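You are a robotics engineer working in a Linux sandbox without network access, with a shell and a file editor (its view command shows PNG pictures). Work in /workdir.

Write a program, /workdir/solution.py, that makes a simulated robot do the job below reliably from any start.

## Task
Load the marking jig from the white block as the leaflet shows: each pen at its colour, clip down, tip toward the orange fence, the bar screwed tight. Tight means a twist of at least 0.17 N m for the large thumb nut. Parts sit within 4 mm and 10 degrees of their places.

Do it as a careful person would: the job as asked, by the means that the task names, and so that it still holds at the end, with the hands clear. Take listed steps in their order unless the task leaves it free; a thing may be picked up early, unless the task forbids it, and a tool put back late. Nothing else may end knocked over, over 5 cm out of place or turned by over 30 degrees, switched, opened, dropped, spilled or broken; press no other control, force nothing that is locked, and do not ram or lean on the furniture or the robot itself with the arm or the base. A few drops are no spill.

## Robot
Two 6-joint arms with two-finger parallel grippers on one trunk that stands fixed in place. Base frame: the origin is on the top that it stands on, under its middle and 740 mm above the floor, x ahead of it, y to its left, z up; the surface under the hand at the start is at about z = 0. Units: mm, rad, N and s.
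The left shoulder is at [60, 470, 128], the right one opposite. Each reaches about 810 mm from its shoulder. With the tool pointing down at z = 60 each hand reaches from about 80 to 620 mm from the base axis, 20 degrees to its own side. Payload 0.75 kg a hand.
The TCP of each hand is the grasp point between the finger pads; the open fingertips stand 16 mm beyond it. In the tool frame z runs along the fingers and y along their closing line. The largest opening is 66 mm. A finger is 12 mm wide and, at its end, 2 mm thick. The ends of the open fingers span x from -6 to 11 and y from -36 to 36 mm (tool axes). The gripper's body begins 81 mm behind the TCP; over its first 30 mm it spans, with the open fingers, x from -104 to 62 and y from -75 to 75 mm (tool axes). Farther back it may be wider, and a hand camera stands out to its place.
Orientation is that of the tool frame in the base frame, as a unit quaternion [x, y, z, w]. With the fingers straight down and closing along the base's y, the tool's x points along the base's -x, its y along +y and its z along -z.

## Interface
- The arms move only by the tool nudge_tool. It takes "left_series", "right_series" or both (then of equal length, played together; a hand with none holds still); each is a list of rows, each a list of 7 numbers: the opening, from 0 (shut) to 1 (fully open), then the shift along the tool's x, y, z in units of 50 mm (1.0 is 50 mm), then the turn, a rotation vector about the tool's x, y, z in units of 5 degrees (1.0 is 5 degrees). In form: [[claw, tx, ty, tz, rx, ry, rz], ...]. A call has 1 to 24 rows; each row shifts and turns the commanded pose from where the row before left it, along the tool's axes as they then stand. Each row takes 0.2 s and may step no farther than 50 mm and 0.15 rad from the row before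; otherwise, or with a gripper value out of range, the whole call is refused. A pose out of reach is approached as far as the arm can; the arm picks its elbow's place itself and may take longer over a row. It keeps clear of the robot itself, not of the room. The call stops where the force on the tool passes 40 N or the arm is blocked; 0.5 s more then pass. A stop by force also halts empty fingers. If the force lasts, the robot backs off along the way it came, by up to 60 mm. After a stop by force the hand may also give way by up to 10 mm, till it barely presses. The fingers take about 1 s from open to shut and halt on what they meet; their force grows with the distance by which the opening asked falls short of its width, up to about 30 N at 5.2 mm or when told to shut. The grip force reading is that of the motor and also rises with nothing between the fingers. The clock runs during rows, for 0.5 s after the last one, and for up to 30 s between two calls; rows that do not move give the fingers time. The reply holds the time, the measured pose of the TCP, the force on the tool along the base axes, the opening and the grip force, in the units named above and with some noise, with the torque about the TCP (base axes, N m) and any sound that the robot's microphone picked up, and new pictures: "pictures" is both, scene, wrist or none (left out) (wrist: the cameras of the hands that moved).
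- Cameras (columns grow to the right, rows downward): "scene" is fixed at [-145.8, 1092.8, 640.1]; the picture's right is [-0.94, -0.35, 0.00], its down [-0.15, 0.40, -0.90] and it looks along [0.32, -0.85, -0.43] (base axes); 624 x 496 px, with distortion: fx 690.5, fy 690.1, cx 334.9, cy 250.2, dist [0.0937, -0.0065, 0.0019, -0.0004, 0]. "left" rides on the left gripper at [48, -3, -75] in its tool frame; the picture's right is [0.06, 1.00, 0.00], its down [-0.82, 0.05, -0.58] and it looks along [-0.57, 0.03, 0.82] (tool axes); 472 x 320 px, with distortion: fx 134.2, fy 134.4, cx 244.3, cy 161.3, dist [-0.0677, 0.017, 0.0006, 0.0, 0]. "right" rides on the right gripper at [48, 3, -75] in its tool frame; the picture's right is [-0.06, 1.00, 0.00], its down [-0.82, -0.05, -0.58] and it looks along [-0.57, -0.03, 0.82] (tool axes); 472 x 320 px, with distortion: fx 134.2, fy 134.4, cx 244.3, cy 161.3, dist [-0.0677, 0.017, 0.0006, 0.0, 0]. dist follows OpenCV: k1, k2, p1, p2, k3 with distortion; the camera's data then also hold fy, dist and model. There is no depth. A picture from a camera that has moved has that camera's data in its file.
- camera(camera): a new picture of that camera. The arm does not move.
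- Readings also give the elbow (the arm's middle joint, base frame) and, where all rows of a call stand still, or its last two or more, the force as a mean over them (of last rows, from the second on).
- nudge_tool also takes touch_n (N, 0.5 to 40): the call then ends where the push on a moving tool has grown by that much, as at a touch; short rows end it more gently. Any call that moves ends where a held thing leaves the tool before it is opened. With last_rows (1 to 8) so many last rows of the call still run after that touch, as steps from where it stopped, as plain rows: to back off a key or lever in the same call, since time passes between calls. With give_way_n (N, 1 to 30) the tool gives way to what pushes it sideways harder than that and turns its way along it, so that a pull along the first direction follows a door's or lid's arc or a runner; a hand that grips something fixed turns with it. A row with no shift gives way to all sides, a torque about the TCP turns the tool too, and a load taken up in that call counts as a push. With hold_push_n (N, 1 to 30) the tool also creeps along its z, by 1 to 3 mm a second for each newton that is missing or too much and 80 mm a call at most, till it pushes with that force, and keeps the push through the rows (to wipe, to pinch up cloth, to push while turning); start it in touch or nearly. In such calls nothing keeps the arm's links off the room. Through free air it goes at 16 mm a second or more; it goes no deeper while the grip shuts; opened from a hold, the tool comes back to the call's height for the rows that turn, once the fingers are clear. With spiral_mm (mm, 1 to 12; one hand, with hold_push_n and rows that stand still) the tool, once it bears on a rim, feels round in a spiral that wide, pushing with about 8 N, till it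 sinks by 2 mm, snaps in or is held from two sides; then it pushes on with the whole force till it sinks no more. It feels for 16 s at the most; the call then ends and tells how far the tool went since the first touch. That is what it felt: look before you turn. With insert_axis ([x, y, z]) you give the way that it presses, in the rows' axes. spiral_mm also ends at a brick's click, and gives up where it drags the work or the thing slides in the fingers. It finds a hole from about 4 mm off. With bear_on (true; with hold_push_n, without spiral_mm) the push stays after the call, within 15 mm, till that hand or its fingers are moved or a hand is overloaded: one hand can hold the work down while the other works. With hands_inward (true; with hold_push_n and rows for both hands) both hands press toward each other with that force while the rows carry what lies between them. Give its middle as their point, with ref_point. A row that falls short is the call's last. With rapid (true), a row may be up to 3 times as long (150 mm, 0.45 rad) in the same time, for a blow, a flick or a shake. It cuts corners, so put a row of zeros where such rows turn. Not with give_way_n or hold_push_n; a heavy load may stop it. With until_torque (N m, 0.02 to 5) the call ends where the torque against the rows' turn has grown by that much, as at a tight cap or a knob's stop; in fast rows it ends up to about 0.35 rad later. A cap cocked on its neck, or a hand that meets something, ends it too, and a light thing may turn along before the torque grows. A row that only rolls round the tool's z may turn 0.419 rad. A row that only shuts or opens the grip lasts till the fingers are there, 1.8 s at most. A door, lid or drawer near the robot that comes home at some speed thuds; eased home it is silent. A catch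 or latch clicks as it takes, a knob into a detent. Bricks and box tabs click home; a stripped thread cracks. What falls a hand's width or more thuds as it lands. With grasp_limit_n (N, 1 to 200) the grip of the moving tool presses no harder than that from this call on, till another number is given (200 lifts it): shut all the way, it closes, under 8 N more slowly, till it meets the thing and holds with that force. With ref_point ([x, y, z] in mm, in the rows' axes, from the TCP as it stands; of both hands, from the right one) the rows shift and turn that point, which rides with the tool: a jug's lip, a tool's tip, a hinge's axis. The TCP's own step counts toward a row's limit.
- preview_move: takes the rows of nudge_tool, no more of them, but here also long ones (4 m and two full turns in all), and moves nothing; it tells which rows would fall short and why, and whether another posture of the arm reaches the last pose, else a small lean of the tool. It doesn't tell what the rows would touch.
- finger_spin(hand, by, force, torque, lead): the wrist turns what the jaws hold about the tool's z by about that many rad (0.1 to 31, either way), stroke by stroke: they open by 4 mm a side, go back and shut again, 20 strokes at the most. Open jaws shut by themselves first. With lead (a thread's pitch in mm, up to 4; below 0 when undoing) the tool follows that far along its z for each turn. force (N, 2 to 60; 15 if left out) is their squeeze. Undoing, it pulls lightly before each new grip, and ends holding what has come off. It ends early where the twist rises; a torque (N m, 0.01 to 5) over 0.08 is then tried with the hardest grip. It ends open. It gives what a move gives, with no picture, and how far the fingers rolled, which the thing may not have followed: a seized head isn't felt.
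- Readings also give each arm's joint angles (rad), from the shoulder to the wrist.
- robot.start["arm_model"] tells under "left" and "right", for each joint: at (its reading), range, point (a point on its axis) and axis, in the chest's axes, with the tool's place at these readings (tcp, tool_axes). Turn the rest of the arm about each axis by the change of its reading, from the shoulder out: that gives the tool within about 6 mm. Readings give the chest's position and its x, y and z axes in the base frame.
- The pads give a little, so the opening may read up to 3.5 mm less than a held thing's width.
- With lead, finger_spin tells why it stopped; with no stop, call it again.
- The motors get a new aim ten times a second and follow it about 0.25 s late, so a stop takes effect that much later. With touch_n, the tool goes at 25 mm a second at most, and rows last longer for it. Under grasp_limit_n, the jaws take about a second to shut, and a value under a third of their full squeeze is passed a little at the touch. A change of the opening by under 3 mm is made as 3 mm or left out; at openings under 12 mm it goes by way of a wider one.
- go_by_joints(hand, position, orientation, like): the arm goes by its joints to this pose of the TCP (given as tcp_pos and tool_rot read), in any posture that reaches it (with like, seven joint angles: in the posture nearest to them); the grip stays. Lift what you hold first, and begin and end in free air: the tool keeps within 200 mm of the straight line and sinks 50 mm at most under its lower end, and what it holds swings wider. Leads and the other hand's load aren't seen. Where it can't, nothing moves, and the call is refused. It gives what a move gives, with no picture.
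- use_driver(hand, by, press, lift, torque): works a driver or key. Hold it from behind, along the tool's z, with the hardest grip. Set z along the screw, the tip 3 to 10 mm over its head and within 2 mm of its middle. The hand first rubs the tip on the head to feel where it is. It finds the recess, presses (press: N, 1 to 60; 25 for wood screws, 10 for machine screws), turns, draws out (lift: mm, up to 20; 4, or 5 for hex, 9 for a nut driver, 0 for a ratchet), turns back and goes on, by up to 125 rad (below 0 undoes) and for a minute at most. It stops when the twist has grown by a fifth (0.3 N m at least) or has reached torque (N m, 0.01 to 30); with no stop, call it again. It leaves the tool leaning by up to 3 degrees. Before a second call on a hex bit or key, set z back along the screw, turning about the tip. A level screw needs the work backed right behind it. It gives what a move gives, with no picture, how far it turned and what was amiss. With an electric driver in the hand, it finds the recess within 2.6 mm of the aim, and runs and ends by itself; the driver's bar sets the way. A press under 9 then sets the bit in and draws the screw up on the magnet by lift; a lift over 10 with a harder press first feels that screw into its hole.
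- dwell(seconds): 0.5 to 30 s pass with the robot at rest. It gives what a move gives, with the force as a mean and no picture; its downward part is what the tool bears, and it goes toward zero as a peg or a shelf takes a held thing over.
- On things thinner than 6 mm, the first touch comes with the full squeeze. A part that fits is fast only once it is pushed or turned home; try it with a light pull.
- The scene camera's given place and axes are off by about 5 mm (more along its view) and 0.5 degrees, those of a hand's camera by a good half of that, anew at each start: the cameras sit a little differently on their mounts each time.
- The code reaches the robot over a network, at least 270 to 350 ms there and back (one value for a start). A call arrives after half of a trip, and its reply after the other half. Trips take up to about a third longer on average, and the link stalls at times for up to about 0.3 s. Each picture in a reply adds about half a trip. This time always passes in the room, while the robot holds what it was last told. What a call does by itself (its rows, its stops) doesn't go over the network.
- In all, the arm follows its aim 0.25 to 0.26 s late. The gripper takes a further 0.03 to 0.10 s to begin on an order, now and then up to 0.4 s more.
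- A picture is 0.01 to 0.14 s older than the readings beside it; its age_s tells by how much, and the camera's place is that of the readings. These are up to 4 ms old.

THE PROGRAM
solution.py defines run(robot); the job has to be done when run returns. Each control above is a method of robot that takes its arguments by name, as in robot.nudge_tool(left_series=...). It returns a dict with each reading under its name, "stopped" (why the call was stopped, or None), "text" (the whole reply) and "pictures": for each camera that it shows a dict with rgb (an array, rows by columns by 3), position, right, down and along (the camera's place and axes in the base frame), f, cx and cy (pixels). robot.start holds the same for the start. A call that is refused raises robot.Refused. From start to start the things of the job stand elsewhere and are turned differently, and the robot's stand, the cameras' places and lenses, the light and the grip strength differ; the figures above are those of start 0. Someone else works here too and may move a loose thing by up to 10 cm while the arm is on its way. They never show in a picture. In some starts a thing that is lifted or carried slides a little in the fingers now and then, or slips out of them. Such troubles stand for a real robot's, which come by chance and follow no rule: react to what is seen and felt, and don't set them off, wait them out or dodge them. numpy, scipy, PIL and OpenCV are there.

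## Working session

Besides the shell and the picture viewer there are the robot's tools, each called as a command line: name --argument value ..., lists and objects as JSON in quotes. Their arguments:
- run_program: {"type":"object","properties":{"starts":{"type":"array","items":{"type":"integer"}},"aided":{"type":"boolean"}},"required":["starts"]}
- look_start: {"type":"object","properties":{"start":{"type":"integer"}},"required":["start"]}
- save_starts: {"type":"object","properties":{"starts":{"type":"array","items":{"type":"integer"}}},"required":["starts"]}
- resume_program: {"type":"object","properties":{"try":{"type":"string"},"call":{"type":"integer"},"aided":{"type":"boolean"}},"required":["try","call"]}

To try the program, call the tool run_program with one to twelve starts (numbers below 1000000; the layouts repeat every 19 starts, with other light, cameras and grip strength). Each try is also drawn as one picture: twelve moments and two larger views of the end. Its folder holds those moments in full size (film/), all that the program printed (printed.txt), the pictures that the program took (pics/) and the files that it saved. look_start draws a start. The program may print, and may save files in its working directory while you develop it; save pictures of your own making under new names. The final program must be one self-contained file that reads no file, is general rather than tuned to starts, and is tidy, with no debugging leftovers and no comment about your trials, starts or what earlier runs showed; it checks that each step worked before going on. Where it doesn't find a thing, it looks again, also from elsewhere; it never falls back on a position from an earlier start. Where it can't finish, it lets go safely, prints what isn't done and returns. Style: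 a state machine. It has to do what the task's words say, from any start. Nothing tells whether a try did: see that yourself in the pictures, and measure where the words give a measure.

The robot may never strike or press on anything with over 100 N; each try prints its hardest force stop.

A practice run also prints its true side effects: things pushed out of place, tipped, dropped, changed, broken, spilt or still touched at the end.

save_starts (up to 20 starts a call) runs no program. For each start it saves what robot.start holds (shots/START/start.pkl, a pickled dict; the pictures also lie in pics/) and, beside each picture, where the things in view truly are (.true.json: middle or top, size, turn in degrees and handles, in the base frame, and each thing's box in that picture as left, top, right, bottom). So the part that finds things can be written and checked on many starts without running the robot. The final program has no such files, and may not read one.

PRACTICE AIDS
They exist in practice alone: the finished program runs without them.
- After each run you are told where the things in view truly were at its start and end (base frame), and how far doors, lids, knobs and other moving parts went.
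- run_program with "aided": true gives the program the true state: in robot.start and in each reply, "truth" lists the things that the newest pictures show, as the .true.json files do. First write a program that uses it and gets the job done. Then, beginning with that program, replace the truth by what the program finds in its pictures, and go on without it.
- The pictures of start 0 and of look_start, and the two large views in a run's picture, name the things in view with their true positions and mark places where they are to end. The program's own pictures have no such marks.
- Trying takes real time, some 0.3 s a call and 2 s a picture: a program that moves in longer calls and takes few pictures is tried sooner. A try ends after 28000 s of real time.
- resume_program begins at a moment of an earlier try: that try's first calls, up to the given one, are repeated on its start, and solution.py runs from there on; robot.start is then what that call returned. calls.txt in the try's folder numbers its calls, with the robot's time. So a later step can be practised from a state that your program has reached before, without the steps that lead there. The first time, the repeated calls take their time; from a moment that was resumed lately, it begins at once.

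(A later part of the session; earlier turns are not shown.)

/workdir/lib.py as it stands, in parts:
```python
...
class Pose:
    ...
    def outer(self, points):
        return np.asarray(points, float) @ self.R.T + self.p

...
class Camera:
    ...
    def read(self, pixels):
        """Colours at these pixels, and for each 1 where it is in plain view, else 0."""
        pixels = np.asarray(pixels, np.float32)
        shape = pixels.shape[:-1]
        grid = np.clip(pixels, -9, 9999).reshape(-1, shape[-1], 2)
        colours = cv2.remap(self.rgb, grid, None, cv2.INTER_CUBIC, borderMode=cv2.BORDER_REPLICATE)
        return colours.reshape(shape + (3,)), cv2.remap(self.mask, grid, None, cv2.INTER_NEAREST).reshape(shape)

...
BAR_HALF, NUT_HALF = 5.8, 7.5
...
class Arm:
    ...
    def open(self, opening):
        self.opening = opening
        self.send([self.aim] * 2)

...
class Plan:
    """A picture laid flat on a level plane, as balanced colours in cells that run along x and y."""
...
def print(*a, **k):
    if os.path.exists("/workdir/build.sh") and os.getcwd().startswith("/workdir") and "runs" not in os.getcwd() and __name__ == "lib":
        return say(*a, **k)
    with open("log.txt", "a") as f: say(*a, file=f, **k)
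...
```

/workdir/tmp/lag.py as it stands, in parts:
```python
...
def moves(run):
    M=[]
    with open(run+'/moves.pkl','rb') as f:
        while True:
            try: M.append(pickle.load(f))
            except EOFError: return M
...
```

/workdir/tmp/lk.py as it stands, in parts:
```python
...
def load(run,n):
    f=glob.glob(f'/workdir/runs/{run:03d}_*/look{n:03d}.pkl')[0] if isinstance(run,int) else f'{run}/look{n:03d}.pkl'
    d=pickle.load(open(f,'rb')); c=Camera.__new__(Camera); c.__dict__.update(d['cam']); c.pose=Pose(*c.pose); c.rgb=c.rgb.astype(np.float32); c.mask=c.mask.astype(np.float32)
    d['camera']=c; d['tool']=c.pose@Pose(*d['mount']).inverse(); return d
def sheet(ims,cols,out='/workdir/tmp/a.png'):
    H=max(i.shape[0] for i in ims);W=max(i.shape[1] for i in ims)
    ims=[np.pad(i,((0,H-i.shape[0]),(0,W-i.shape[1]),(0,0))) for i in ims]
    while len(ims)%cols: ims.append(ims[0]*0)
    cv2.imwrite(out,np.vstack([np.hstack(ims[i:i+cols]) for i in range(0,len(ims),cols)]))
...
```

```bash
cd /workdir; awk '/== lift_nut/{f=1} f' runs/016_start45/log.txt | grep -v settle | cut -c1-190 | head -90
```

```text
== lift_nut t 783.2 calls 339 cpu 101 
look 88 right t=794 n=415 good=0.95 tool [0.8 0.4 0. ] [-0.3 -0.1 -0.1] 
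   nut plan [ 201.81 -178.07    7.5 ] [0. 0. 1.] right True [ 0.  0. -1.] [-1.  0.  0.] 44
look 89 right t=798 n=291 good=0.91 tool [ 0.4 -0.2  0. ] [ 0.1  0.  -0. ] 
   nut shift [-0.4  0.   0. ]
look 90 right t=803 n=221 good=0.73 tool [ 0.5 -1.  -0.4] [ 0.  -0.1  0.2] 
== set_nut t 806.6 calls 348 cpu 104 
look 91 right t=809 n=342 good=0.82 tool [0.  0.2 0.5] [ 0.   0.  -0.1] HELD nut [-0.14  0.63 -0.78] tilt 0 yaw -126.0
   hole in hand None
set_nut: the nut has slid in the fingers
== recover t 808.9 calls 350 cpu 105 
== hand_nut_over t 808.9 calls 350 cpu 105 
   handover [ 135.  -140.     7.5] [0. 0. 1.] [ 0.  0. -1.]
look 92 right t=820 n=165 good=0.88 tool [-1.2 -1.  -0.9] [-0.1 -0.6 -0.1] HELD nut [-1.08  1.08  0.78] tilt 0 yaw 47.0
== lift_nut t 827.1 calls 356 cpu 107 
look 93 right t=835 n=417 good=0.91 tool [0.5 0.8 0.1] [-0.2  0.1 -0. ] 
   nut plan [ 135.85 -139.17    7.5 ] [0. 0. 1.] right True [ 0.  0. -1.] [-1.  0.  0.] 44
look 94 right t=838 n=238 good=0.82 tool [-0.1 -0.5 -0.6] [-0.1 -0.1 -0.1] 
   nut shift [-0.4  0.   0. ]
look 95 right t=845 n=157 good=0.92 tool [-0.  -0.3 -0.3] [-0.  -0.   0.1] 
== set_nut t 848.4 calls 366 cpu 109 
look 96 right t=851 n=339 good=0.81 tool [0.4 0.1 0.7] [ 0.1 -0.1 -0. ] HELD nut [-0.97  0.16 -0.3 ] tilt 0 yaw 46.0
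   hole in hand [0.4 0.  0. ]
look 97 right t=860 n=311 good=0.83 tool [ 0.3 -0.3 -0. ] [-0.1 -0.2 -0. ] HELD nut [-0.23 -0.24 -0.16] tilt 0 yaw 46.0
   nut on [-0.05 -0.01 -1.2 ]
== screw_nut t 864.5 calls 375 cpu 111 
look 98 right t=868 n=294 good=0.93 tool [-0.1 -0.1  0.2] [-0.1  0.   0.2] 
   stroke 0 False True 0.89 61.11 [-0.41  0.   72.07] 23.9 [-0.19, 0.05, 0.06] []
   stroke 1 False True 0.89 60.22 [ 0.26  0.47 73.32] 23.2 [-0.03, 0.08, 0.0] []
   stroke 2 False True 0.886 59.33 [-0.07  0.07 71.6 ] 23.6 [-0.09, 0.07, 0.03] []
   stroke 3 False True 0.887 58.45 [-0.1  -0.36 70.6 ] 23.6 [-0.1, -0.09, 0.08] []
look 99 right t=923 n=298 good=0.93 tool [-0.2  0.2 -0.1] [ 0.  -0.   0.2] 
   stroke 4 False True 0.886 57.56 [-0.26  0.18 68.11] 23.2 [-0.19, 0.1, 0.05] []
   stroke 5 False True 0.888 56.67 [-0.21 -0.05 69.16] 23.9 [-0.12, 0.07, 0.05] []
      STOP 964.2 stopped in row 24 (right hand): the torque grew by the amount asked; the commanded pose is now the measured one
   stroke 6 False False 0.444 56.23 [-0.85 -1.04 67.36] 23.2 [0.18, -0.1, -0.14] []
look 100 right t=967 n=279 good=0.94 tool [-0.  -0.2  0.2] [-0.1 -0.3 -0. ] 
      STOP 973.5 stopped in row 7 (right hand): the torque grew by the amount asked; the commanded pose is now the measured one
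   stroke 7 True False 0.033 56.2 [ 0.25 -1.6  67.47] 23.2 [0.14, -0.09, -0.04] []
look 101 right t=977 n=349 good=0.89 tool [-0.7  1.   0.4] [ 0.1 -0.  -0. ] 
== lift_nut t 977.2 calls 427 cpu 115 
look 102 right t=983 n=630 good=0.95 tool [ 0.1 -0.1 -0.6] [-0.2 -0.  -0.1] 
   nut plan [167.8  -69.15   7.5 ] [0. 0. 1.] left True [ 0.  0. -1.] [-1.  0.  0.] 44
look 103 left t=993 n=270 good=0.87 tool [-0.2  1.1  1. ] [-0.2  0.5 -0.1] 
   nut shift [0. 0. 0.]
look 104 left t=1001 n=228 good=0.84 tool [-0.3  0.1  0.8] [ 0.   0.1 -0. ] 
== set_nut t 1004.1 calls 438 cpu 118 
look 105 left t=1007 n=297 good=0.81 tool [ 0.4  0.2 -0.7] [ 0.1 -0.2  0. ] HELD nut [-1.05 -0.03  0.57] tilt 0 yaw -140.0
   hole in hand [0.4 0.  0. ]
look 106 left t=1018 n=274 good=0.86 tool [-0.1 -0.5  0.2] [-0.1 -0.   0. ] HELD nut [ 0.15 -0.56 -0.87] tilt 0 yaw -140.0
   nut on [-0.08  0.04 -1.73]
== screw_nut t 1024.0 calls 449 cpu 119 
look 107 left t=1028 n=270 good=0.87 tool [-0.2  0.5 -0.5] [ 0.3 -0.   0.3] 
   stroke 0 False True 0.886 61.11 [ 0.84 -0.56 73.31] 23.9 [-0.16, -0.21, -0.01] []
   stroke 1 False True 0.888 60.23 [-0.43  0.22 71.09] 23.2 [0.04, 0.04, 0.03] []
   stroke 2 False True 0.89 59.34 [-0.07  0.02 71.05] 23.2 [0.18, 0.0, 0.04] []
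   stroke 3 False True 0.891 58.45 [ 0.56 -0.4  70.38] 23.9 [0.13, -0.13, 0.03] []
look 108 left t=1089 n=283 good=0.86 tool [-0.3 -0.2  0.3] [-0.2  0.   0. ] 
   stroke 4 False True 0.888 57.56 [ 1.15 -0.81 69.48] 23.2 [0.13, -0.01, 0.06] []
   stroke 5 False True 0.89 56.67 [ 0.5  -0.29 68.33] 23.2 [0.16, -0.05, 0.0] []
      STOP 1121.5 stopped in row 9 (left hand): the torque grew by the amount asked; the commanded pose is now the measured one
   stroke 6 False False 0.148 56.52 [-0.25 -0.04 68.19] 23.9 [-0.24, -0.1, -0.07] []
look 109 left t=1124 n=255 good=0.89 tool [ 0.1 -0.1 -0.5] [-0.  -0.1 -0.4] 
      STOP 1134.0 stopped in row 19 (left hand): the torque grew by the amount asked; the commanded pose is now the measured one
   stroke 7 True False 0.104 56.42 [-0.32  0.15 67.69] 23.2 [-0.19, -0.07, -0.07] []
look 110 left t=1138 n=515 good=0.86 tool [ 1.1 -0.   0.5] [-0.1  0.3  0.2] 
== finish t 1137.9 calls 504 cpu 123 
The jig is loaded.
```

```bash
cd /workdir; for s in 42 43 44 46 47; do echo "#### $s"; awk '/== lift_nut/{f=1} f' runs/016_start$s/log.txt | grep -v "settle\|stroke\|^look.*\] $\|== recover\|   bar " | cut -c1-150 | sed 's/ calls.*//' | head -48; done
```

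```text
#### 42
== lift_nut t 921.0
   nut plan [ 239.35 -306.86    7.6 ] [0. 0. 1.] right True [ 0.  0. -1.] [-0.5   0.87  0.  ] 44
lift_nut: the nut is no longer there
== lift_nut t 944.2
   nut plan [ 208.75 -255.61    7.5 ] [0. 0. 1.] right True [ 0.  0. -1.] [-1.  0.  0.] 44
   nut shift [-0.4 -0.   0. ]
== set_nut t 961.3
look 105 right t=964 n=347 good=0.85 tool [-0.2 -0.2  0.3] [ 0. -0. -0.] HELD nut [ 0.23 -0.08  0.42] tilt 0 yaw 30.0
   hole in hand [-0.  -0.4  0. ]
look 106 right t=972 n=316 good=0.88 tool [-0.3  0.   0.1] [-0.1 -0.2  0.1] HELD nut [ 0.11  0.22 -0.39] tilt 0 yaw 31.0
   nut on [-0.19 -0.25 -1.28]
== screw_nut t 976.4
      STOP 1096.7 stopped in row 8 (right hand): the torque grew by the amount asked; the commanded pose is now the measured one
      STOP 1119.5 stopped in row 23 (right hand): the torque grew by the amount asked; the commanded pose is now the measured one
== lift_nut t 1123.4
== survey t 1123.4
   survey [('nut', array([ 240., -303.,    8.])), ('nut', array([ 378., -141.,    8.])), ('nut', array([ 337., -182.,    8.]))] [495.88 127.61  -5.11]
== lift_nut t 1147.8
lift_nut: the nut is not where it was seen
== lift_nut t 1163.7
lift_nut: the nut is not where it was seen
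== lift_nut t 1173.9
   nut plan [ 239.5  -306.67    7.6 ] [0. 0. 1.] right False [ 0.  0. -1.] [-0.5   0.87  0.  ] 44
   nut shift [-0.8 -0.   0. ]
== hand_nut_over t 1192.9
   handover [ 135.  -140.     7.5] [0. 0. 1.] [ 0.  0. -1.]
look 120 right t=1205 n=89 good=0.91 tool [-0.6 -0.2 -0.3] [-0.1 -0.  -0.1] HELD nut [-1.44 -0.7   0.39] tilt 0 yaw 18.0
== lift_nut t 1212.4
   nut plan [ 136.97 -139.55    7.5 ] [0. 0. 1.] left True [ 0.  0. -1.] [-1.  0.  0.] 44
   nut shift [0. 0. 0.]
== set_nut t 1248.5
look 124 left t=1252 n=297 good=0.86 tool [ 0.4  0.4 -0.5] [-0.1  0.  -0. ] HELD nut [-0.03 -0.15  0.2 ] tilt 0 yaw 16.0
   hole in hand None
set_nut: the nut has slid in the fingers
== hand_nut_over t 1254.6
   handover [ 135.  -140.     7.5] [0. 0. 1.] [ 0.  0. -1.]
look 125 left t=1264 n=109 good=0.94 tool [-0.1 -0.2 -0. ] [-0.2 -0.  -0.1] HELD nut [-0.88 -0.23 -0.88] tilt 1 yaw -135.0
== lift_nut t 1270.7
   nut plan [ 133.89 -138.4     7.5 ] [0. 0. 1.] left True [ 0.  0. -1.] [-1.  0.  0.] 44
   nut shift [-0.8  0.   0. ]
== set_nut t 1306.8
look 129 left t=1310 n=293 good=0.83 tool [ 0.3  0.2 -0.3] [-0.2  0.1 -0. ] HELD nut [-0.71  0.11 -0.18] tilt 1 yaw -135.0
   hole in hand [0.4 0.  0. ]
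look 130 left t=1319 n=276 good=0.88 tool [ 0.3 -0.2  0.2] [-0.  -0.1  0.1] HELD nut [-0.45  0.23 -2.56] tilt 5 yaw -135.0
   nut on [1.78 1.6  3.58]
look 131 left t=1321 n=288 good=0.85 tool [ 0.  -0.3 -0. ] [-0.1 -0.   0. ] HELD nut [-0.03  0.11 -2.46] tilt 6 yaw -136.0
   hole in hand [2.  0.4 0. ]
look 132 left t=1329 n=273 good=0.85 tool [ 0.   0.2 -0.1] [ 0.   0.1 -0.1] HELD nut [ 3.13 -0.76 -5.51] tilt 16 yaw -134.0
#### 43
== lift_nut t 799.8
   nut plan [ 452.45 -192.08    7.5 ] [0. 0. 1.] right True [ 0.  0. -1.] [0.97 0.26 0.  ] 44
   nut shift [-0.  0.  0.]
== set_nut t 832.5
look 91 right t=840 n=337 good=0.83 tool [0.1 0.  0.1] [ 0.4 -0.2 -0.1] HELD nut [ 0.28 -0.17 -0.19] tilt 0 yaw 79.0
   hole in hand [-0.4  0.   0. ]
look 92 right t=846 n=307 good=0.89 tool [-0.3  0.1 -0.4] [-0.  -0.1  0. ] HELD nut [ 0.51  0.19 -0.3 ] tilt 0 yaw 79.0
   nut on [ 0.16 -0.14 -1.7 ]
== screw_nut t 851.2
      STOP 954.9 stopped in row 4 (right hand): the torque grew by the amount asked; the commanded pose is now the measured one
      STOP 973.7 stopped in row 12 (right hand): the torque grew by the amount asked; the commanded pose is now the measured one
== lift_nut t 977.5
   nut plan [157.4   30.56   7.5 ] [0. 0. 1.] left True [ 0.  0. -1.] [-1.  0.  0.] 44
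   nut shift [-0.4  0.   0. ]
== set_nut t 1008.8
look 100 left t=1012 n=267 good=0.76 tool [ 0.  -0.2  0.2] [ 0.  -0.4  0. ] HELD nut [ 0.61 -0.37  0.  ] tilt 0 yaw -75.0
   hole in hand None
set_nut: the nut has slid in the fingers
== hand_nut_over t 1014.1
   handover [ 135.  -120.     7.5] [0. 0. 1.] [ 0.  0. -1.]
look 101 left t=1024 n=110 good=0.86 tool [ 0.2  0.2 -1.7] [-0.1 -0.2 -0.2] HELD nut [0.77 0.51 0.91] tilt 1 yaw 105.0
== lift_nut t 1031.1
   nut plan [ 134.24 -116.39    7.5 ] [0. 0. 1.] left True [ 0.  0. -1.] [-1.  0.  0.] 44
   nut shift [-0.8  0.   0. ]
== set_nut t 1067.9
look 105 left t=1071 n=267 good=0.75 tool [0.1 0.1 0.7] [-0.  -0.5  0. ] HELD nut [-0.36  0.63 -0.86] tilt 0 yaw 106.0
   hole in hand None
set_nut: the nut has slid in the fingers
== hand_nut_over t 1073.8
   handover [ 135.  -120.     7.5] [0. 0. 1.] [ 0.  0. -1.]
look 106 left t=1084 n=84 good=0.96 tool [ 0.1  0.5 -1.5] [-0.   0.  -0.2] HELD nut [0.37 0.3  0.33] tilt 1 yaw -74.0
== lift_nut t 1090.9
   nut plan [ 135.79 -118.79    7.5 ] [0. 0. 1.] left True [ 0.  0. -1.] [-1.  0.  0.] 44
lift_nut: the nut is no longer there
== lift_nut t 1120.4
== survey t 1120.4
   survey [('nut', array([ 139., -119.,    8.]))] [466.   0.   0.]
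== lift_nut t 1140.7
   nut plan [ 135.81 -118.77    7.5 ] [0. 0. 1.] left True [ 0.  0. -1.] [-1.  0.  0.] 44
   nut shift [-0.8  0.   0. ]
== set_nut t 1169.1
look 116 left t=1173 n=274 good=0.77 tool [ 0.1 -0.2  0.4] [-0.  -0.5  0.1] HELD nut [-0.93 -0.66 -0.39] tilt 1 yaw -75.0
   hole in hand None
set_nut: the nut has slid in the fingers
== hand_nut_over t 1175.0
   handover [ 135.  -120.     7.5] [0. 0. 1.] [ 0.  0. -1.]
look 117 left t=1186 n=112 good=0.88 tool [ 0.3  0.5 -1.6] [-0.1 -0.  -0.1] HELD nut [-0.42 -0.    0.55] tilt 1 yaw 105.0
== lift_nut t 1192.7
#### 44
== lift_nut t 804.7
   nut plan [ 152.68 -278.01    7.5 ] [0. 0. 1.] right True [ 0.  0. -1.] [-1.  0.  0.] 44
   nut shift [-0.4 -0.   0. ]
== set_nut t 829.2
look 91 right t=832 n=347 good=0.85 tool [ 0.1 -0.4  0.3] [ 0.1  0.2 -0.1] HELD nut [ 0.52 -0.25 -0.39] tilt 0 yaw 91.0
   hole in hand None
set_nut: the nut has slid in the fingers
== hand_nut_over t 832.1
   handover [ 135.  -140.     7.5] [0. 0. 1.] [ 0.  0. -1.]
look 92 right t=844 n=153 good=0.84 tool [-1.2 -0.9  0.3] [-0.1  0.1  0. ] HELD nut [-1.29  0.86 -0.41] tilt 0 yaw -89.0
== lift_nut t 851.6
   nut plan [ 241.29 -184.3     7.5 ] [0. 0. 1.] right True [ 0.  0. -1.] [-0.5   0.87  0.  ] 44
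   nut shift [-0.4  0.   0. ]
== set_nut t 875.1
look 96 right t=878 n=352 good=0.84 tool [ 0.2 -0.   0.2] [ 0.2  0.1 -0.1] HELD nut [-0.48  0.2  -0.21] tilt 0 yaw -85.0
   hole in hand None
set_nut: the nut has slid in the fingers
== hand_nut_over t 878.5
   handover [135.  -80.    7.5] [0. 0. 1.] [ 0.  0. -1.]
look 97 right t=890 n=211 good=0.91 tool [-1.5 -0.4  0.3] [-0.3 -0.5 -0.1] HELD nut [-1.1   0.28 -0.69] tilt 0 yaw 95.0
== lift_nut t 897.8
   nut plan [ 134.23 -138.78    7.5 ] [0. 0. 1.] right True [ 0.  0. -1.] [-1.  0.  0.] 44
   nut shift [-0.4  0.   0. ]
== set_nut t 919.2
look 101 right t=922 n=351 good=0.83 tool [ 1.  -0.6 -0.1] [ 0.   0.  -0.1] HELD nut [-1.14 -0.08  0.35] tilt 0 yaw -88.0
   hole in hand None
set_nut: the nut has slid in the fingers
== hand_nut_over t 922.1
   handover [ 135.  -140.     7.5] [0. 0. 1.] [ 0.  0. -1.]
look 102 right t=933 n=147 good=0.84 tool [-0.7 -0.4 -0.4] [-0.2  0.1  0.1] HELD nut [-1.47  0.02 -0.11] tilt 1 yaw 92.0
== lift_nut t 940.2
   nut plan [ 133.43 -139.53    7.5 ] [0. 0. 1.] right True [ 0.  0. -1.] [-1.  0.  0.] 44
   nut shift [-0.4  0.   0. ]
== set_nut t 961.5
look 106 right t=964 n=348 good=0.84 tool [ 0.1 -0.3  0.3] [ 0.1 -0.1 -0. ] HELD nut [-0.52  0.03  0.05] tilt 0 yaw 92.0
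   hole in hand None
set_nut: the nut has slid in the fingers
== hand_nut_over t 964.3
   handover [ 135.  -140.     7.5] [0. 0. 1.] [ 0.  0. -1.]
look 107 right t=976 n=146 good=0.85 tool [-0.5 -0.3 -0. ] [-0.2 -0.   0.1] HELD nut [-1.05 -0.13  0.07] tilt 1 yaw -88.0
== lift_nut t 983.0
   nut plan [ 133.01 -138.74    7.5 ] [0. 0. 1.] right True [ 0.  0. -1.] [-1.  0.  0.] 44
   nut shift [-0.4  0.   0. ]
== set_nut t 1004.1
look 111 right t=1007 n=355 good=0.83 tool [ 0.1 -0.4  0.1] [ 0.1 -0.  -0.1] HELD nut [0.5  0.18 0.57] tilt 0 yaw -87.0
   hole in hand None
set_nut: the nut has slid in the fingers
== hand_nut_over t 1006.9
#### 46
== lift_nut t 908.0
   nut plan [ 404.96 -282.67    7.5 ] [0. 0. 1.] right True [ 0.  0. -1.] [-1.  0.  0.] 44
lift_nut: the nut is no longer there
== lift_nut t 928.2
   nut plan [ 233.96 -272.82    7.5 ] [0. 0. 1.] right True [ 0.  0. -1.] [-1.  0.  0.] 44
lift_nut: the nut is no longer there
== lift_nut t 941.0
== survey t 941.0
   survey [('nut', array([ 405., -281.,    8.])), ('nut', array([ 235., -274.,    8.]))] [496.65  19.92   0.61]
== lift_nut t 959.3
   nut plan [ 405.34 -282.85    7.5 ] [0. 0. 1.] right True [ 0.  0. -1.] [-1.  0.  0.] 44
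   nut shift [-0.4  0.4  0. ]
== set_nut t 978.7
look 109 right t=981 n=320 good=0.73 tool [-0.1 -0.4  0.5] [ 0.3 -0.1  0. ] HELD nut [-0.1  -0.67 -0.58] tilt 0 yaw -173.0
   hole in hand None
set_nut: the nut has slid in the fingers
== hand_nut_over t 981.0
   handover [ 135.  -140.     7.5] [0. 0. 1.] [ 0.  0. -1.]
look 110 right t=992 n=144 good=0.89 tool [-1.2  0.  -0.7] [-0.3  0.3 -0.1] HELD nut [-1.97 -0.17  0.3 ] tilt 1 yaw 7.0
== lift_nut t 999.0
   nut plan [ 234.36 -272.74    7.5 ] [0. 0. 1.] right True [ 0.  0. -1.] [-1.  0.  0.] 44
lift_nut: the nut is no longer there
== lift_nut t 1016.4
   nut plan [ 134.17 -139.19    7.5 ] [0. 0. 1.] right True [ 0.  0. -1.] [-1.  0.  0.] 44
lift_nut: the nut is no longer there
== lift_nut t 1030.5
== survey t 1030.5
   survey [('nut', array([ 135., -139.,    8.])), ('nut', array([ 235., -273.,    8.]))] [496.38  19.51   0.83]
== lift_nut t 1048.5
   nut plan [ 234.59 -272.52    7.5 ] [0. 0. 1.] right True [ 0.  0. -1.] [-1.  0.  0.] 44
lift_nut: the nut is no longer there
== lift_nut t 1065.5
   nut plan [ 133.93 -139.18    7.5 ] [0. 0. 1.] right True [ 0.  0. -1.] [-1.  0.  0.] 44
lift_nut: the nut is no longer there
== lift_nut t 1078.7
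== survey t 1078.7
   survey [('nut', array([ 235., -274.,    8.])), ('nut', array([ 135., -139.,    8.]))] [498.11  20.96  -3.9 ]
== lift_nut t 1097.2
   nut plan [ 234.55 -272.7     7.5 ] [0. 0. 1.] right True [ 0.  0. -1.] [-1.  0.  0.] 44
lift_nut: the nut is no longer there
== lift_nut t 1114.9
   nut plan [ 134.36 -139.17    7.5 ] [0. 0. 1.] right True [ 0.  0. -1.] [-1.  0.  0.] 44
lift_nut: the nut is no longer there
== lift_nut t 1128.3
== survey t 1128.3
   survey [('nut', array([ 234., -273.,    8.])), ('nut', array([ 135., -139.,    8.]))] [498.13  17.02  -2.98]
== lift_nut t 1146.9
   nut plan [ 234.44 -272.39    7.5 ] [0. 0. 1.] right True [ 0.  0. -1.] [-1.  0.  0.] 44
#### 47
== lift_nut t 808.1
   nut plan [ 135.84 -292.11    7.5 ] [0. 0. 1.] right True [ 0.  0. -1.] [-1.  0.  0.] 44
lift_nut: the nut is no longer there
== lift_nut t 828.1
   nut plan [ 120.27 -135.49    7.5 ] [0. 0. 1.] right True [ 0.  0. -1.] [-1.  0.  0.] 44
   nut shift [-0.4  0.   0. ]
== set_nut t 844.1
look 94 right t=847 n=325 good=0.86 tool [-0.1 -0.2  0.2] [ 0.1  0.1 -0. ] HELD nut [-0.12  0.19 -0.45] tilt 1 yaw 170.0
   hole in hand [-0.  0.  0.]
look 95 right t=857 n=294 good=0.87 tool [0. 0. 0.] [-0.  -0.2 -0. ] HELD nut [-0.41 -0.04 -0.04] tilt 0 yaw 170.0
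   nut on [-0.42  0.04 -1.02]
== screw_nut t 861.7
      STOP 958.6 stopped in row 24 (right hand): the torque grew by the amount asked; the commanded pose is now the measured one
      STOP 973.6 stopped in row 5 (right hand): the torque grew by the amount asked; the commanded pose is now the measured one
== lift_nut t 977.3
== survey t 977.3
   survey [('nut', array([  66., -337.,    8.])), ('nut', array([ 376., -143.,    8.])), ('nut', array([ 345., -194.,    8.]))] [484.16 -17.63   0.63]
== lift_nut t 998.4
lift_nut: the nut is not where it was seen
== lift_nut t 1013.6
lift_nut: the nut is not where it was seen
== lift_nut t 1023.7
   nut plan [  63.91 -337.99    7.5 ] [0. 0. 1.] right False [ 0.  0. -1.] [-1.  0.  0.] 44
   nut shift [1.2 0.4 0. ]
lift_nut: the right fingers shut to 0.0 mm instead of 23.3
== lift_nut t 1052.2
   nut plan [  65.03 -337.66    7.5 ] [0. 0. 1.] right False [ 0.  0. -1.] [-1.  0.  0.] 44
   nut shift [-0.4 -0.   0. ]
lift_nut: the right fingers shut to 0.0 mm instead of 23.3
recover: nudge_tool was refused: row 1 steps farther than a row can; nothing moved
recover: nudge_tool was refused: row 1 steps farther than a row can; nothing moved
recover: nudge_tool was refused: row 1 steps farther than a row can; nothing moved
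recover: nudge_tool was refused: row 1 steps farther than a row can; nothing moved
recover: nudge_tool was refused: row 1 steps farther than a row can; nothing moved
recover: nudge_tool was refused: row 1 steps farther than a row can; nothing moved
== give_up t 1079.3
Not done: the left nut
```

```bash
cd /workdir/tmp; cat > w3.py <<'E'
from lk import *
ims=[]
for s in (42,43,44,45,46,47):
    R=f'/workdir/runs/016_start{s}'
    L=open(R+'/log.txt').read().splitlines(); k=0
    for a,b in zip(L,L[1:]):
        if a.startswith('look') and (b.startswith('   hole in hand') or b.startswith('   nut shift') or 'no longer' in b) and k<8:
            k+=1
            n=int(a.split()[1]); d=load(R,n); c=d['camera']
            if d['held']: top=d['tool'].outer(d['held'][1]-NUT_HALF*Z)
            else: top=min([t[1] for t in d['things'] if t[0]=='nut'],key=lambda p:np.linalg.norm(p-d['tool'].p))+NUT_HALF*Z
            pl=Plan(c,top[2],(top[0]-20,top[0]+20),(top[1]-20,top[1]+20),0.25)
            im=np.clip(pl.colours*200,0,255).astype(np.uint8)[...,::-1].copy(); cv2.putText(im,f'{s} {n} '+('X' if 'None' in b or 'no longer' in b else ''),(2,12),0,0.45,(0,0,255),1); ims.append(im)
    while len(ims)%8: ims.append(ims[0]*0)
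sheet(ims,8)
E
python3 w3.py
```

```text
(no output)
```

View /workdir/tmp/a.png

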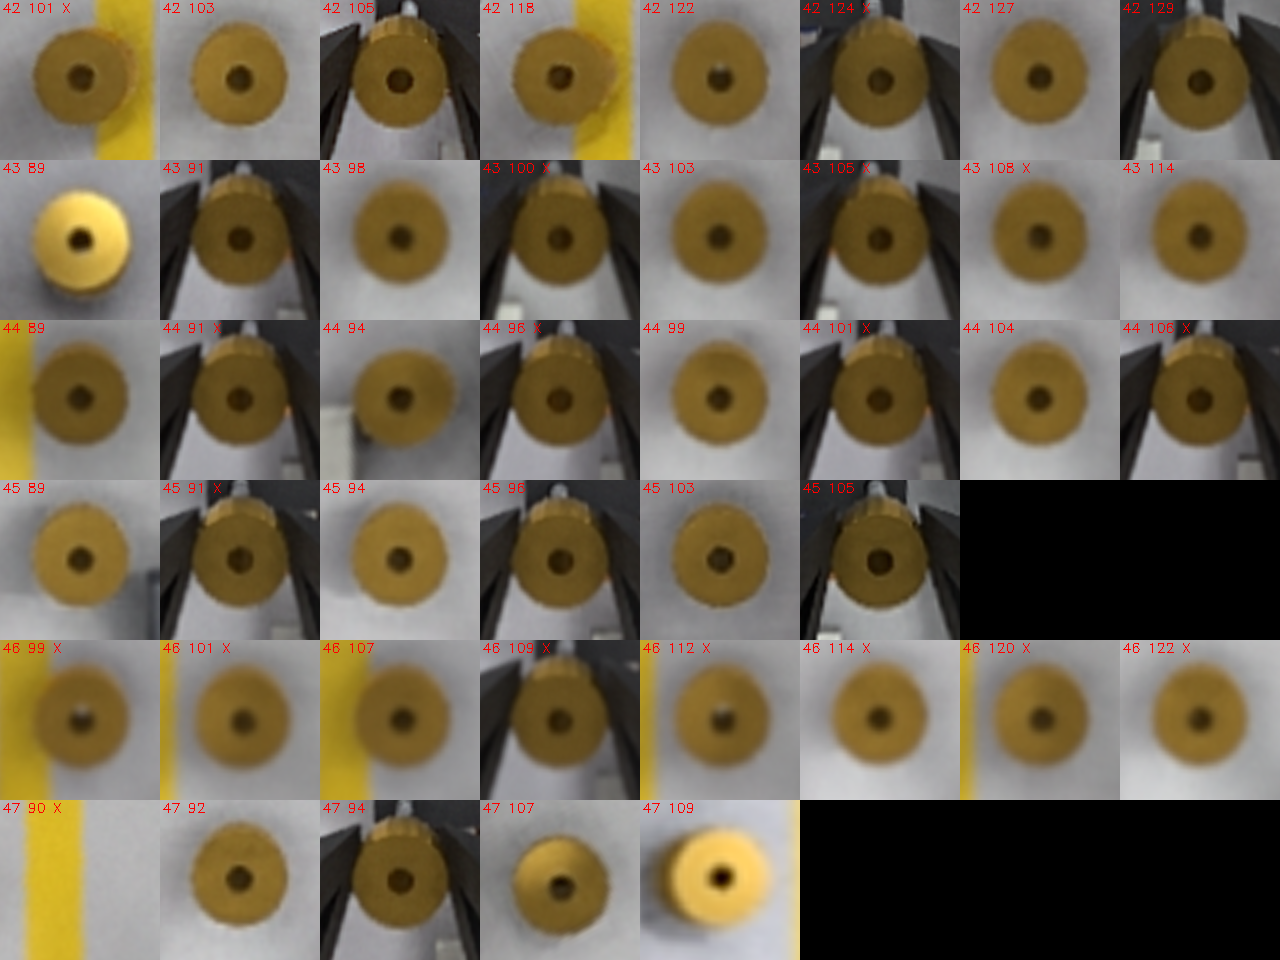

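```bash
cd /workdir; awk '/t 1023.7/{f=1} f' runs/016_start47/log.txt | cut -c1-170 | head -34; python3 - <<'E'
import pickle,numpy as np
np.set_printoptions(precision=2,suppress=True,linewidth=200)
f=open('/workdir/runs/016_start47/moves.pkl','rb')
try:
    while 1:
        m=pickle.load(f)
        if m['t']>1025: print(m['t'],m['side'],m['aim'],m['q']-m['aim'],m['F'],m['w'],m['text'][-100:] if abs(m['q']-m['aim']).max()>.08 else '')
except EOFError: pass
E
grep -B12 -A22 "lie right in slot 7" runs/016_start42/log.txt | cut -c1-170; grep -B8 -A8 "shut to 15.1\|bar does not lie" runs/016_start46/log.txt | cut -c1-170
```

```text
== lift_nut t 1023.7 calls 461 cpu 116 
look 106 right t=1028 n=204 good=0.95 tool [-1.9  0.4  0.3] [-0.   0.1 -0. ] 
   nut plan [  63.91 -337.99    7.5 ] [0. 0. 1.] right False [ 0.  0. -1.] [-1.  0.  0.] 44
look 107 right t=1032 n=212 good=0.92 tool [ 1.5  0.6 -0.1] [-0.1  0.   0.1] 
   nut shift [1.2 0.4 0. ]
      settle [ -3.3 -22.7 -38.6] -> [ -3.3 -22.4 -38.2] [ -1.4   1.8 -38.2]
      settle [ -3.3 -22.4 -38.2] -> [ -3.3 -22.1 -38. ] [ -1.4   1.7 -38.2]
      settle [ -3.3 -22.1 -38. ] -> [ -3.3 -22.  -37.8] [ -1.4   1.7 -38.2]
      settle [ -3.3 -22.  -37.8] -> [ -3.3 -21.8 -37.7] [ -1.3   1.7 -38.2]
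      settle [ -3.3 -21.8 -37.7] -> [ -3.2 -21.7 -37.6] [ -1.3   1.7 -38.2]
      settle [ -3.2 -21.7 -37.6] -> [ -3.4 -21.1 -36.7] [ -0.9   1.8 -37.6]
lift_nut: the right fingers shut to 0.0 mm instead of 23.3
== recover t 1045.6 calls 473 cpu 118 
== lift_nut t 1052.2 calls 477 cpu 118 
look 108 right t=1054 n=117 good=0.96 tool [-0.9 -0.  -0.4] [0.2 0.3 0. ] 
   nut plan [  65.03 -337.66    7.5 ] [0. 0. 1.] right False [ 0.  0. -1.] [-1.  0.  0.] 44
look 109 right t=1057 n=95 good=0.92 tool [-0.3  0.2  0.2] [ 0.   0.2 -0.1] 
   nut shift [-0.4 -0.   0. ]
      settle [  6.9  49.1 -92.2] -> [  7.2  49.4 -91.8] [ -4.5   4.1 -92.8]
      settle [  7.2  49.4 -91.8] -> [  7.3  49.5 -91.7] [ -4.5   4.1 -92.8]
      settle [  7.3  49.5 -91.7] -> [  7.2  49.5 -91.5] [ -4.4   4.1 -92.8]
      settle [  7.2  49.5 -91.5] -> [  6.8  49.4 -91. ] [ -4.5   3.9 -91.8]
      settle [  6.8  49.4 -91. ] -> [  39.7    8.1 -102.9] [-11.3  -4.1 -54.3]
      settle [  39.7    8.1 -102.9] -> [  44.9  -45.9 -132.7] [-17.9  -5.9 -37.3]
lift_nut: the right fingers shut to 0.0 mm instead of 23.3
== recover t 1069.7 calls 490 cpu 120 
recover: nudge_tool was refused: row 1 steps farther than a row can; nothing moved
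== recover t 1071.1 calls 492 cpu 120 
recover: nudge_tool was refused: row 1 steps farther than a row can; nothing moved
== recover t 1072.8 calls 494 cpu 120 
recover: nudge_tool was refused: row 1 steps farther than a row can; nothing moved
== recover t 1074.4 calls 496 cpu 120 
recover: nudge_tool was refused: row 1 steps farther than a row can; nothing moved
== recover t 1076.1 calls 498 cpu 120 
1027.8 right [ 1.5  -0.54  2.49  0.03  1.19  0.  ] [-0.    0.    0.01 -0.01 -0.    0.  ] [1.2, 5.8, 1.2] 65.5 
1032.5 right [ 1.49 -0.65  2.72  0.03  1.07  1.56] [ 0.01  0.02 -0.1  -0.02  0.07 -0.55] [0.3, 5.4, 1.5] 43.7 4]
chest position: [0.1, 0.1, 128.1]
chest axes: [[1.0, 0.0, 0.0], [0.0, 1.0, 0.0], [0.0, 0.0, 1.0]]
1037.5 right [ 1.49 -0.5   2.81  0.03  0.84  1.56] [ 0.01 -0.06 -0.12 -0.03  0.15 -0.65] [0.3, 0.0, 3.7] 43.7 6]
chest position: [0.1, 0.1, 128.1]
chest axes: [[1.0, 0.0, 0.0], [0.0, 1.0, 0.0], [0.0, 0.0, 1.0]]
1038.5 right [ 1.35 -0.48  2.87  0.15  0.79  1.7 ] [ 0.15 -0.09 -0.18 -0.15  0.2  -0.79] [0.1, 0.1, 4.1] 43.7 6]
chest position: [0.1, 0.1, 128.1]
chest axes: [[1.0, 0.0, 0.0], [0.0, 1.0, 0.0], [0.0, 0.0, 1.0]]
1039.5 right [ 1.27 -0.45  2.92  0.22  0.74  1.85] [ 0.23 -0.11 -0.23 -0.22  0.25 -0.94] [0.1, 0.1, 3.5] 43.7 6]
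chest position: [0.1, 0.1, 128.1]
chest axes: [[1.0, 0.0, 0.0], [0.0, 1.0, 0.0], [0.0, 0.0, 1.0]]
1040.6 right [ 1.19 -0.43  2.98  0.3   0.69  1.99] [ 0.3  -0.14 -0.29 -0.29  0.3  -1.08] [-1.0, -1.1, 3.8] 43.7 6]
chest position: [0.1, 0.1, 128.1]
chest axes: [[1.0, 0.0, 0.0], [0.0, 1.0, 0.0], [0.0, 0.0, 1.0]]
1041.6 right [ 1.12 -0.4   3.03  0.37  0.64  2.14] [ 0.38 -0.17 -0.34 -0.36  0.36 -1.23] [-0.5, -0.1, 3.2] 43.7 6]
chest position: [0.1, 0.1, 128.1]
chest axes: [[1.0, 0.0, 0.0], [0.0, 1.0, 0.0], [0.0, 0.0, 1.0]]
1042.7 right [ 1.04 -0.37  3.09  0.44  0.58  2.29] [ 0.46 -0.19 -0.4  -0.43  0.41 -1.38] [-0.2, -1.1, 3.5] 43.7 6]
chest position: [0.1, 0.1, 128.1]
chest axes: [[1.0, 0.0, 0.0], [0.0, 1.0, 0.0], [0.0, 0.0, 1.0]]
1043.7 right [ 0.96 -0.35  3.14  0.51  0.53  2.43] [ 0.54 -0.21 -0.45 -0.51  0.46 -1.5 ] [0.4, -1.4, 1.7] 43.7 6]
chest position: [0.1, 0.1, 128.1]
chest axes: [[1.0, 0.0, 0.0], [0.0, 1.0, 0.0], [0.0, 0.0, 1.0]]
1045.6 right [ 0.96 -0.35  3.14  0.51  0.53  2.43] [ 0.54 -0.21 -0.45 -0.51  0.46 -1.5 ] [-0.2, -1.9, 3.0] 0.0 4]
chest position: [0.1, 0.1, 128.1]
chest axes: [[1.0, 0.0, 0.0], [0.0, 1.0, 0.0], [0.0, 0.0, 1.0]]
1047.0 right [ 0.96 -0.35  3.14  0.51  0.53  2.43] [ 0.54 -0.21 -0.45 -0.51  0.46 -1.5 ] [-0.1, -3.1, -0.8] 12.0 4]
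chest position: [0.1, 0.1, 128.1]
chest axes: [[1.0, 0.0, 0.0], [0.0, 1.0, 0.0], [0.0, 0.0, 1.0]]
1049.1 right [ 0.87 -0.46  2.05  0.02  1.55  0.72] [ 0.82 -0.28  0.65 -0.01 -0.41 -0.35] [-1.6, 5.0, -0.5] 12.0 9]
chest position: [0.1, 0.1, 128.1]
chest axes: [[1.0, 0.0, 0.0], [0.0, 1.0, 0.0], [0.0, 0.0, 1.0]]
1050.9 right [ 0.55 -0.42  1.73  0.03  1.83  0.61] [ 0.66 -0.31  0.67  0.01 -0.4  -0.52] [-1.2, -3.5, -3.7] 12.0 2]
chest position: [0.1, 0.1, 128.1]
chest axes: [[1.0, 0.0, 0.0], [0.0, 1.0, 0.0], [0.0, 0.0, 1.0]]
1052.2 left [ 0.62 -0.36  1.68 -0.03  1.83  0.57] [-0.01  0.02  0.    0.   -0.   -0.01] [1.7, -0.3, 0.2] 65.9 
1053.8 right [ 1.51 -0.53  2.49  0.03  1.19  0.01] [-0.   -0.33  0.15  0.01  0.14 -0.07] [1.9, 5.6, 2.8] 12.0 7]
chest position: [0.1, 0.1, 128.1]
chest axes: [[1.0, 0.0, 0.0], [0.0, 1.0, 0.0], [0.0, 0.0, 1.0]]
1056.7 right [ 1.49 -0.64  2.72  0.03  1.07  1.56] [-0.01 -0.44 -0.03  0.01  0.39 -1.67] [1.3, 4.8, 2.1] 44.1 0]
chest position: [0.1, 0.1, 128.1]
chest axes: [[1.0, 0.0, 0.0], [0.0, 1.0, 0.0], [0.0, 0.0, 1.0]]
1058.5 right [ 1.52 -0.74  2.8   0.01  1.06  1.04] [-0.07 -0.35 -0.11  0.03  0.41 -1.26] [-1.0, 3.2, -2.1] 44.1 0]
chest position: [0.1, 0.1, 128.1]
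chest axes: [[1.0, 0.0, 0.0], [0.0, 1.0, 0.0], [0.0, 0.0, 1.0]]
1059.7 right [ 1.49 -0.5   2.81  0.03  0.84  1.56] [-0.   -0.59 -0.11  0.01  0.61 -1.63] [1.1, -2.7, 3.3] 44.1 5]
chest position: [0.1, 0.1, 128.1]
chest axes: [[1.0, 0.0, 0.0], [0.0, 1.0, 0.0], [0.0, 0.0, 1.0]]
1060.8 right [ 0.95 -0.38  2.94  0.23  0.59  1.91] [ 0.55 -0.71 -0.24 -0.19  0.85 -1.96] [2.2, -1.6, 3.3] 44.1 5]
chest position: [0.1, 0.1, 128.1]
chest axes: [[1.0, 0.0, 0.0], [0.0, 1.0, 0.0], [0.0, 0.0, 1.0]]
1061.8 right [ 0.68 -0.25  3.06  0.32  0.35  2.26] [ 0.82 -0.84 -0.36 -0.28  1.09 -2.31] [0.9, -1.7, 3.0] 44.1 5]
chest position: [0.1, 0.1, 128.1]
chest axes: [[1.0, 0.0, 0.0], [0.0, 1.0, 0.0], [0.0, 0.0, 1.0]]
1062.8 right [ 0.41 -0.13  3.18  0.41  0.11  2.61] [ 1.1  -0.96 -0.48 -0.38  1.34 -2.66] [1.2, -1.8, 2.7] 44.1 5]
chest position: [0.1, 0.1, 128.1]
chest axes: [[1.0, 0.0, 0.0], [0.0, 1.0, 0.0], [0.0, 0.0, 1.0]]
1063.8 right [ 0.14 -0.    3.3   0.5  -0.14  2.96] [ 1.35 -1.08 -0.6  -0.46  1.58 -3.  ] [-2.4, -5.0, 2.5] 44.1 5]
chest position: [0.1, 0.1, 128.1]
chest axes: [[1.0, 0.0, 0.0], [0.0, 1.0, 0.0], [0.0, 0.0, 1.0]]
1065.9 right [-0.13  0.12  3.42  0.6  -0.38  3.3 ] [ 1.7  -1.05 -0.79 -0.42  1.69 -2.65] [-0.4, -6.6, -2.0] 44.1 5]
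chest position: [0.1, 0.1, 128.1]
chest axes: [[1.0, 0.0, 0.0], [0.0, 1.0, 0.0], [0.0, 0.0, 1.0]]
1067.5 right [-0.29  0.21  3.55  0.6  -0.53  3.49] [ 1.82 -1.01 -1.04 -0.35  1.72 -2.61] [-0.2, -5.6, -3.2] 44.1 4]
chest position: [0.1, 0.1, 128.1]
chest axes: [[1.0, 0.0, 0.0], [0.0, 1.0, 0.0], [0.0, 0.0, 1.0]]
1069.7 right [-0.29  0.21  3.55  0.6  -0.53  3.49] [ 1.82 -1.   -1.05 -0.35  1.72 -2.6 ] [0.0, -4.3, -1.8] 0.0 4]
chest position: [0.1, 0.1, 128.1]
chest axes: [[1.0, 0.0, 0.0], [0.0, 1.0, 0.0], [0.0, 0.0, 1.0]]
1071.1 right [-0.29  0.21  3.55  0.6  -0.53  3.49] [ 1.82 -1.   -1.05 -0.35  1.72 -2.6 ] [1.3, -2.1, -0.3] 12.0 4]
chest position: [0.1, 0.1, 128.1]
chest axes: [[1.0, 0.0, 0.0], [0.0, 1.0, 0.0], [0.0, 0.0, 1.0]]
1072.8 right [-0.29  0.21  3.55  0.6  -0.53  3.49] [ 1.82 -1.01 -1.05 -0.35  1.72 -2.6 ] [0.2, -1.8, -0.6] 12.0 4]
chest position: [0.1, 0.1, 128.1]
chest axes: [[1.0, 0.0, 0.0], [0.0, 1.0, 0.0], [0.0, 0.0, 1.0]]
1074.4 right [-0.29  0.21  3.55  0.6  -0.53  3.49] [ 1.82 -1.   -1.05 -0.35  1.72 -2.6 ] [0.4, -3.0, -0.3] 12.0 4]
chest position: [0.1, 0.1, 128.1]
chest axes: [[1.0, 0.0, 0.0], [0.0, 1.0, 0.0], [0.0, 0.0, 1.0]]
1076.1 right [-0.29  0.21  3.55  0.6  -0.53  3.49] [ 1.82 -1.01 -1.05 -0.35  1.72 -2.6 ] [-0.4, -2.1, -0.2] 12.0 4]
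chest position: [0.1, 0.1, 128.1]
chest axes: [[1.0, 0.0, 0.0], [0.0, 1.0, 0.0], [0.0, 0.0, 1.0]]
1077.7 right [-0.29  0.21  3.55  0.6  -0.53  3.49] [ 1.82 -1.01 -1.05 -0.35  1.72 -2.6 ] [1.0, -0.8, -0.6] 12.0 4]
chest position: [0.1, 0.1, 128.1]
chest axes: [[1.0, 0.0, 0.0], [0.0, 1.0, 0.0], [0.0, 0.0, 1.0]]
1079.3 right [-0.29  0.21  3.55  0.6  -0.53  3.49] [ 1.82 -1.01 -1.05 -0.35  1.72 -2.6 ] [1.0, -1.6, -0.6] 12.0 4]
chest position: [0.1, 0.1, 128.1]
chest axes: [[1.0, 0.0, 0.0], [0.0, 1.0, 0.0], [0.0, 0.0, 1.0]]
1081.2 right [-0.29  0.21  3.55  0.6  -0.53  3.49] [ 1.81 -1.   -1.05 -0.34  1.72 -2.61] [-1.0, -3.4, 0.1] 23.9 4]
chest position: [0.1, 0.1, 128.1]
chest axes: [[1.0, 0.0, 0.0], [0.0, 1.0, 0.0], [0.0, 0.0, 1.0]]
1082.9 left [ 0.62 -0.36  1.68 -0.03  1.83  0.57] [-0.01  0.01  0.    0.    0.   -0.01] [0.6, 0.3, -0.1] 65.9 
== lay_pen t 443.8 calls 185 cpu 56 6
look 50 left t=450 n=748 good=0.89 tool [-0.9 -0.1 -0.6] [ 0.1 -0.  -0. ] HELD pen [-2.07 -0.12  4.78] tilt 89 yaw -26.0
   hold [-0.15 -0.    2.87] -0.13631638255961953 0.82
      settle [ 1.5 -1.6  2.9] -> [-0.6  0.1 -0.8] [0.2 0.2 0.3]
look 51 left t=456 n=727 good=0.86 tool [ 0.3 -0.   0.4] [-0.   0.   0.2] HELD pen [-0.95 -0.21  4.35] tilt 89 yaw 27.0
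   hold [-0.01 -0.    2.85] -0.45982726689576703 0.87
look 52 left t=464 n=769 good=0.88 tool [-0.1 -0.1  0.2] [ 0.  0. -0.] 
   seat ('slot', 6) [ 3.14 -0.07  4.89  0.   -3.76 -0.02] 0.83
look 53 left t=468 n=723 good=0.87 tool [-0.2 -0.2  0.1] [-0. -0.  0.] 
   seat ('slot', 6) [ 3.06  0.18  5.02  0.   -3.94 -0.13] 0.87
look 54 left t=471 n=763 good=0.88 tool [-0.1  0.4 -0.3] [ 0.1 -0.   0. ] 
   seat ('slot', 6) [ 2.91 -0.21  5.03 -0.   -4.24  0.  ] 0.82
lay_pen: the pen does not lie right in slot 7
== recover t 471.0 calls 198 cpu 64 6
== lift_stray t 483.0 calls 202 cpu 64 6
look 55 left t=491 n=798 good=0.89 tool [ 0.1 -0.8 -0.1] [ 0.  -0.  -0.3] 
      settle [-1.3 -2.1  4. ] -> [-0.4 -0.4 -2.3] [ 0.2 -0.2  0.3]
== return_pen t 502.6 calls 210 cpu 66 6
look 56 left t=503 n=727 good=0.90 tool [-0.2  0.3  0.2] [-0.   0.1  0.2] HELD pen [ 0.73 -0.2  -0.26] tilt 92 yaw 111.0
   hold [ 1.62 -0.   -2.11] -1.3813221294454114 0.76
look 57 left t=511 n=110 good=0.78 tool [0.3 0.7 0.3] [-0.1  0.  -0. ] HELD pen [-0.03  0.59 -0.17] tilt 2 yaw 96.0
   hold [ 1.34 -0.   -2.08] -0.6965677418561472 0.88
== turn_pen t 521.2 calls 217 cpu 70 6
look 58 left t=527 n=209 good=0.94 tool [0.5 0.4 0.4] [-0.   0.1 -0.1] 
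   top 8 296 0.17 0.06 0.99 [ -3.    5.5 134. ]
look 59 left t=544 n=296 good=0.95 tool [ 0.9 -0.5 -0. ] [-0.1  0.3  0.1] 
   top 8 274 0.18 0.09 0.98 [ -2.     4.75 134.  ]
== lift_pen t 543.9 calls 227 cpu 71 6
look 60 left t=549 n=173 good=0.58 tool [-0.9  0.2 -1.2] [-0.2  0.1 -0.2] 
      settle [-1.3 -1.   0.3] -> [-1.  -1.   0.7] [-0.4 -0.1 -0. ]
look 61 left t=556 n=148 good=0.59 tool [1.3 0.4 0.9] [-0.  -0.   0.1] 
== lay_pen t 559.6 calls 234 cpu 73 6
look 62 left t=567 n=757 good=0.88 tool [-0.9 -0.1 -0.9] [ 0.2 -0.1  0.1] HELD pen [-0.91 -0.33  0.86] tilt 87 yaw -76.0
   hold [ 0.63 -0.   -1.61] -0.7722972930983399 0.77
      settle [ 1.7 -2.4  4.2] -> [-1.2 -0.9  0.1] [ 0.1 -0.  -0. ]
   hold [-0.22 -0.    2.3 ] 0.8662058527642705 0.78
look 17 left t=119 n=684 good=0.86 tool [-0.4 -0.2 -0.1] [-0.1  0.   0. ] 
   seat ('slot', 2) [ 2.34  0.35  1.22  0.    0.42 -0.24] 0.73
== turn_pen t 119.2 calls 51 cpu 24 1
look 18 left t=128 n=298 good=0.88 tool [0.5 0.1 0.2] [-0.  -0.1  0. ] 
   top 3 199 0.11 0.07 0.97 [  0.   0. 134.]
look 19 left t=146 n=383 good=0.89 tool [-0.1 -0.7  0.5] [-0.2  0.2 -0. ] 
   top 3 161 0.06 0.05 0.94 [ -0.25   0.   134.  ]
turn_pen: the left fingers shut to 15.1 mm instead of 10.5
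== recover t 154.9 calls 65 cpu 25 1
== turn_pen t 161.0 calls 68 cpu 26 1
look 20 left t=164 n=298 good=0.88 tool [ 0.4 -0.1  0.2] [-0.  -0.2 -0. ] 
   top 3 80 0.22 0.06 0.99 [ -0.5   0.  134. ]
== lift_pen t 163.9 calls 70 cpu 26 1
look 21 left t=170 n=144 good=0.90 tool [-0.1 -0.4 -1. ] [ 0.2  0.  -0.3] 
look 22 left t=174 n=110 good=0.95 tool [-0.3 -0.4 -0. ] [ 0.1 -0.1 -0.1] 
== lay_pen t 177.8 calls 76 cpu 27 1
--
      settle [-1.   0.5  2.2] -> [1.1 0.3 2.1] [ 0.3 -0.5  0.5]
      settle [1.1 0.3 2.1] -> [-2.1  0.2 -0.6] [ 0.1  0.5 -0.5]
      settle [-2.1  0.2 -0.6] -> [ 0.2  1.  -0.5] [-0.   0.3 -0.1]
      settle [ 0.2  1.  -0.5] -> [1.  0.5 2. ] [ 0.4 -0.4  0.3]
      settle [1.  0.5 2. ] -> [-0.4 -0.8  0.1] [ 0.2  0.1 -0.1]
   bar height 12.5 [-2.0, -6.5, 19.8]
look 90 right t=837 n=417 good=0.82 tool [-0.  -0.   0.2] [-0.1  0.1  0. ] HELD bar [ 0.36 -0.26 -1.23] tilt 7 yaw 90.0
   watch right [ 0.01  0.01  0.29 -1.29 -0.03 -0.75] 52 0.21 at [345.22   1.23  69.18]
lay_bar: the bar does not lie in the fingers as it should
== recover t 837.3 calls 381 cpu 99 
== put_bar_aside t 837.3 calls 381 cpu 99 
== lift_bar t 852.2 calls 387 cpu 100 
look 91 left t=860 n=276 good=0.67 tool [ 1.4  1.5 -0.9] [-0.1  0.3  0. ] 
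   bar [462.43  -1.25  20.96] 178 0.97
   bar plan right (np.float64(1.0), 0, 0.5235987755982988, 0.0) 36
look 92 right t=870 n=464 good=0.67 tool [-0.1 -0.5 -0.8] [ 0.1  0.1 -0. ] 
   bar [462.2   -1.21  21.  ] 156 0.97
```

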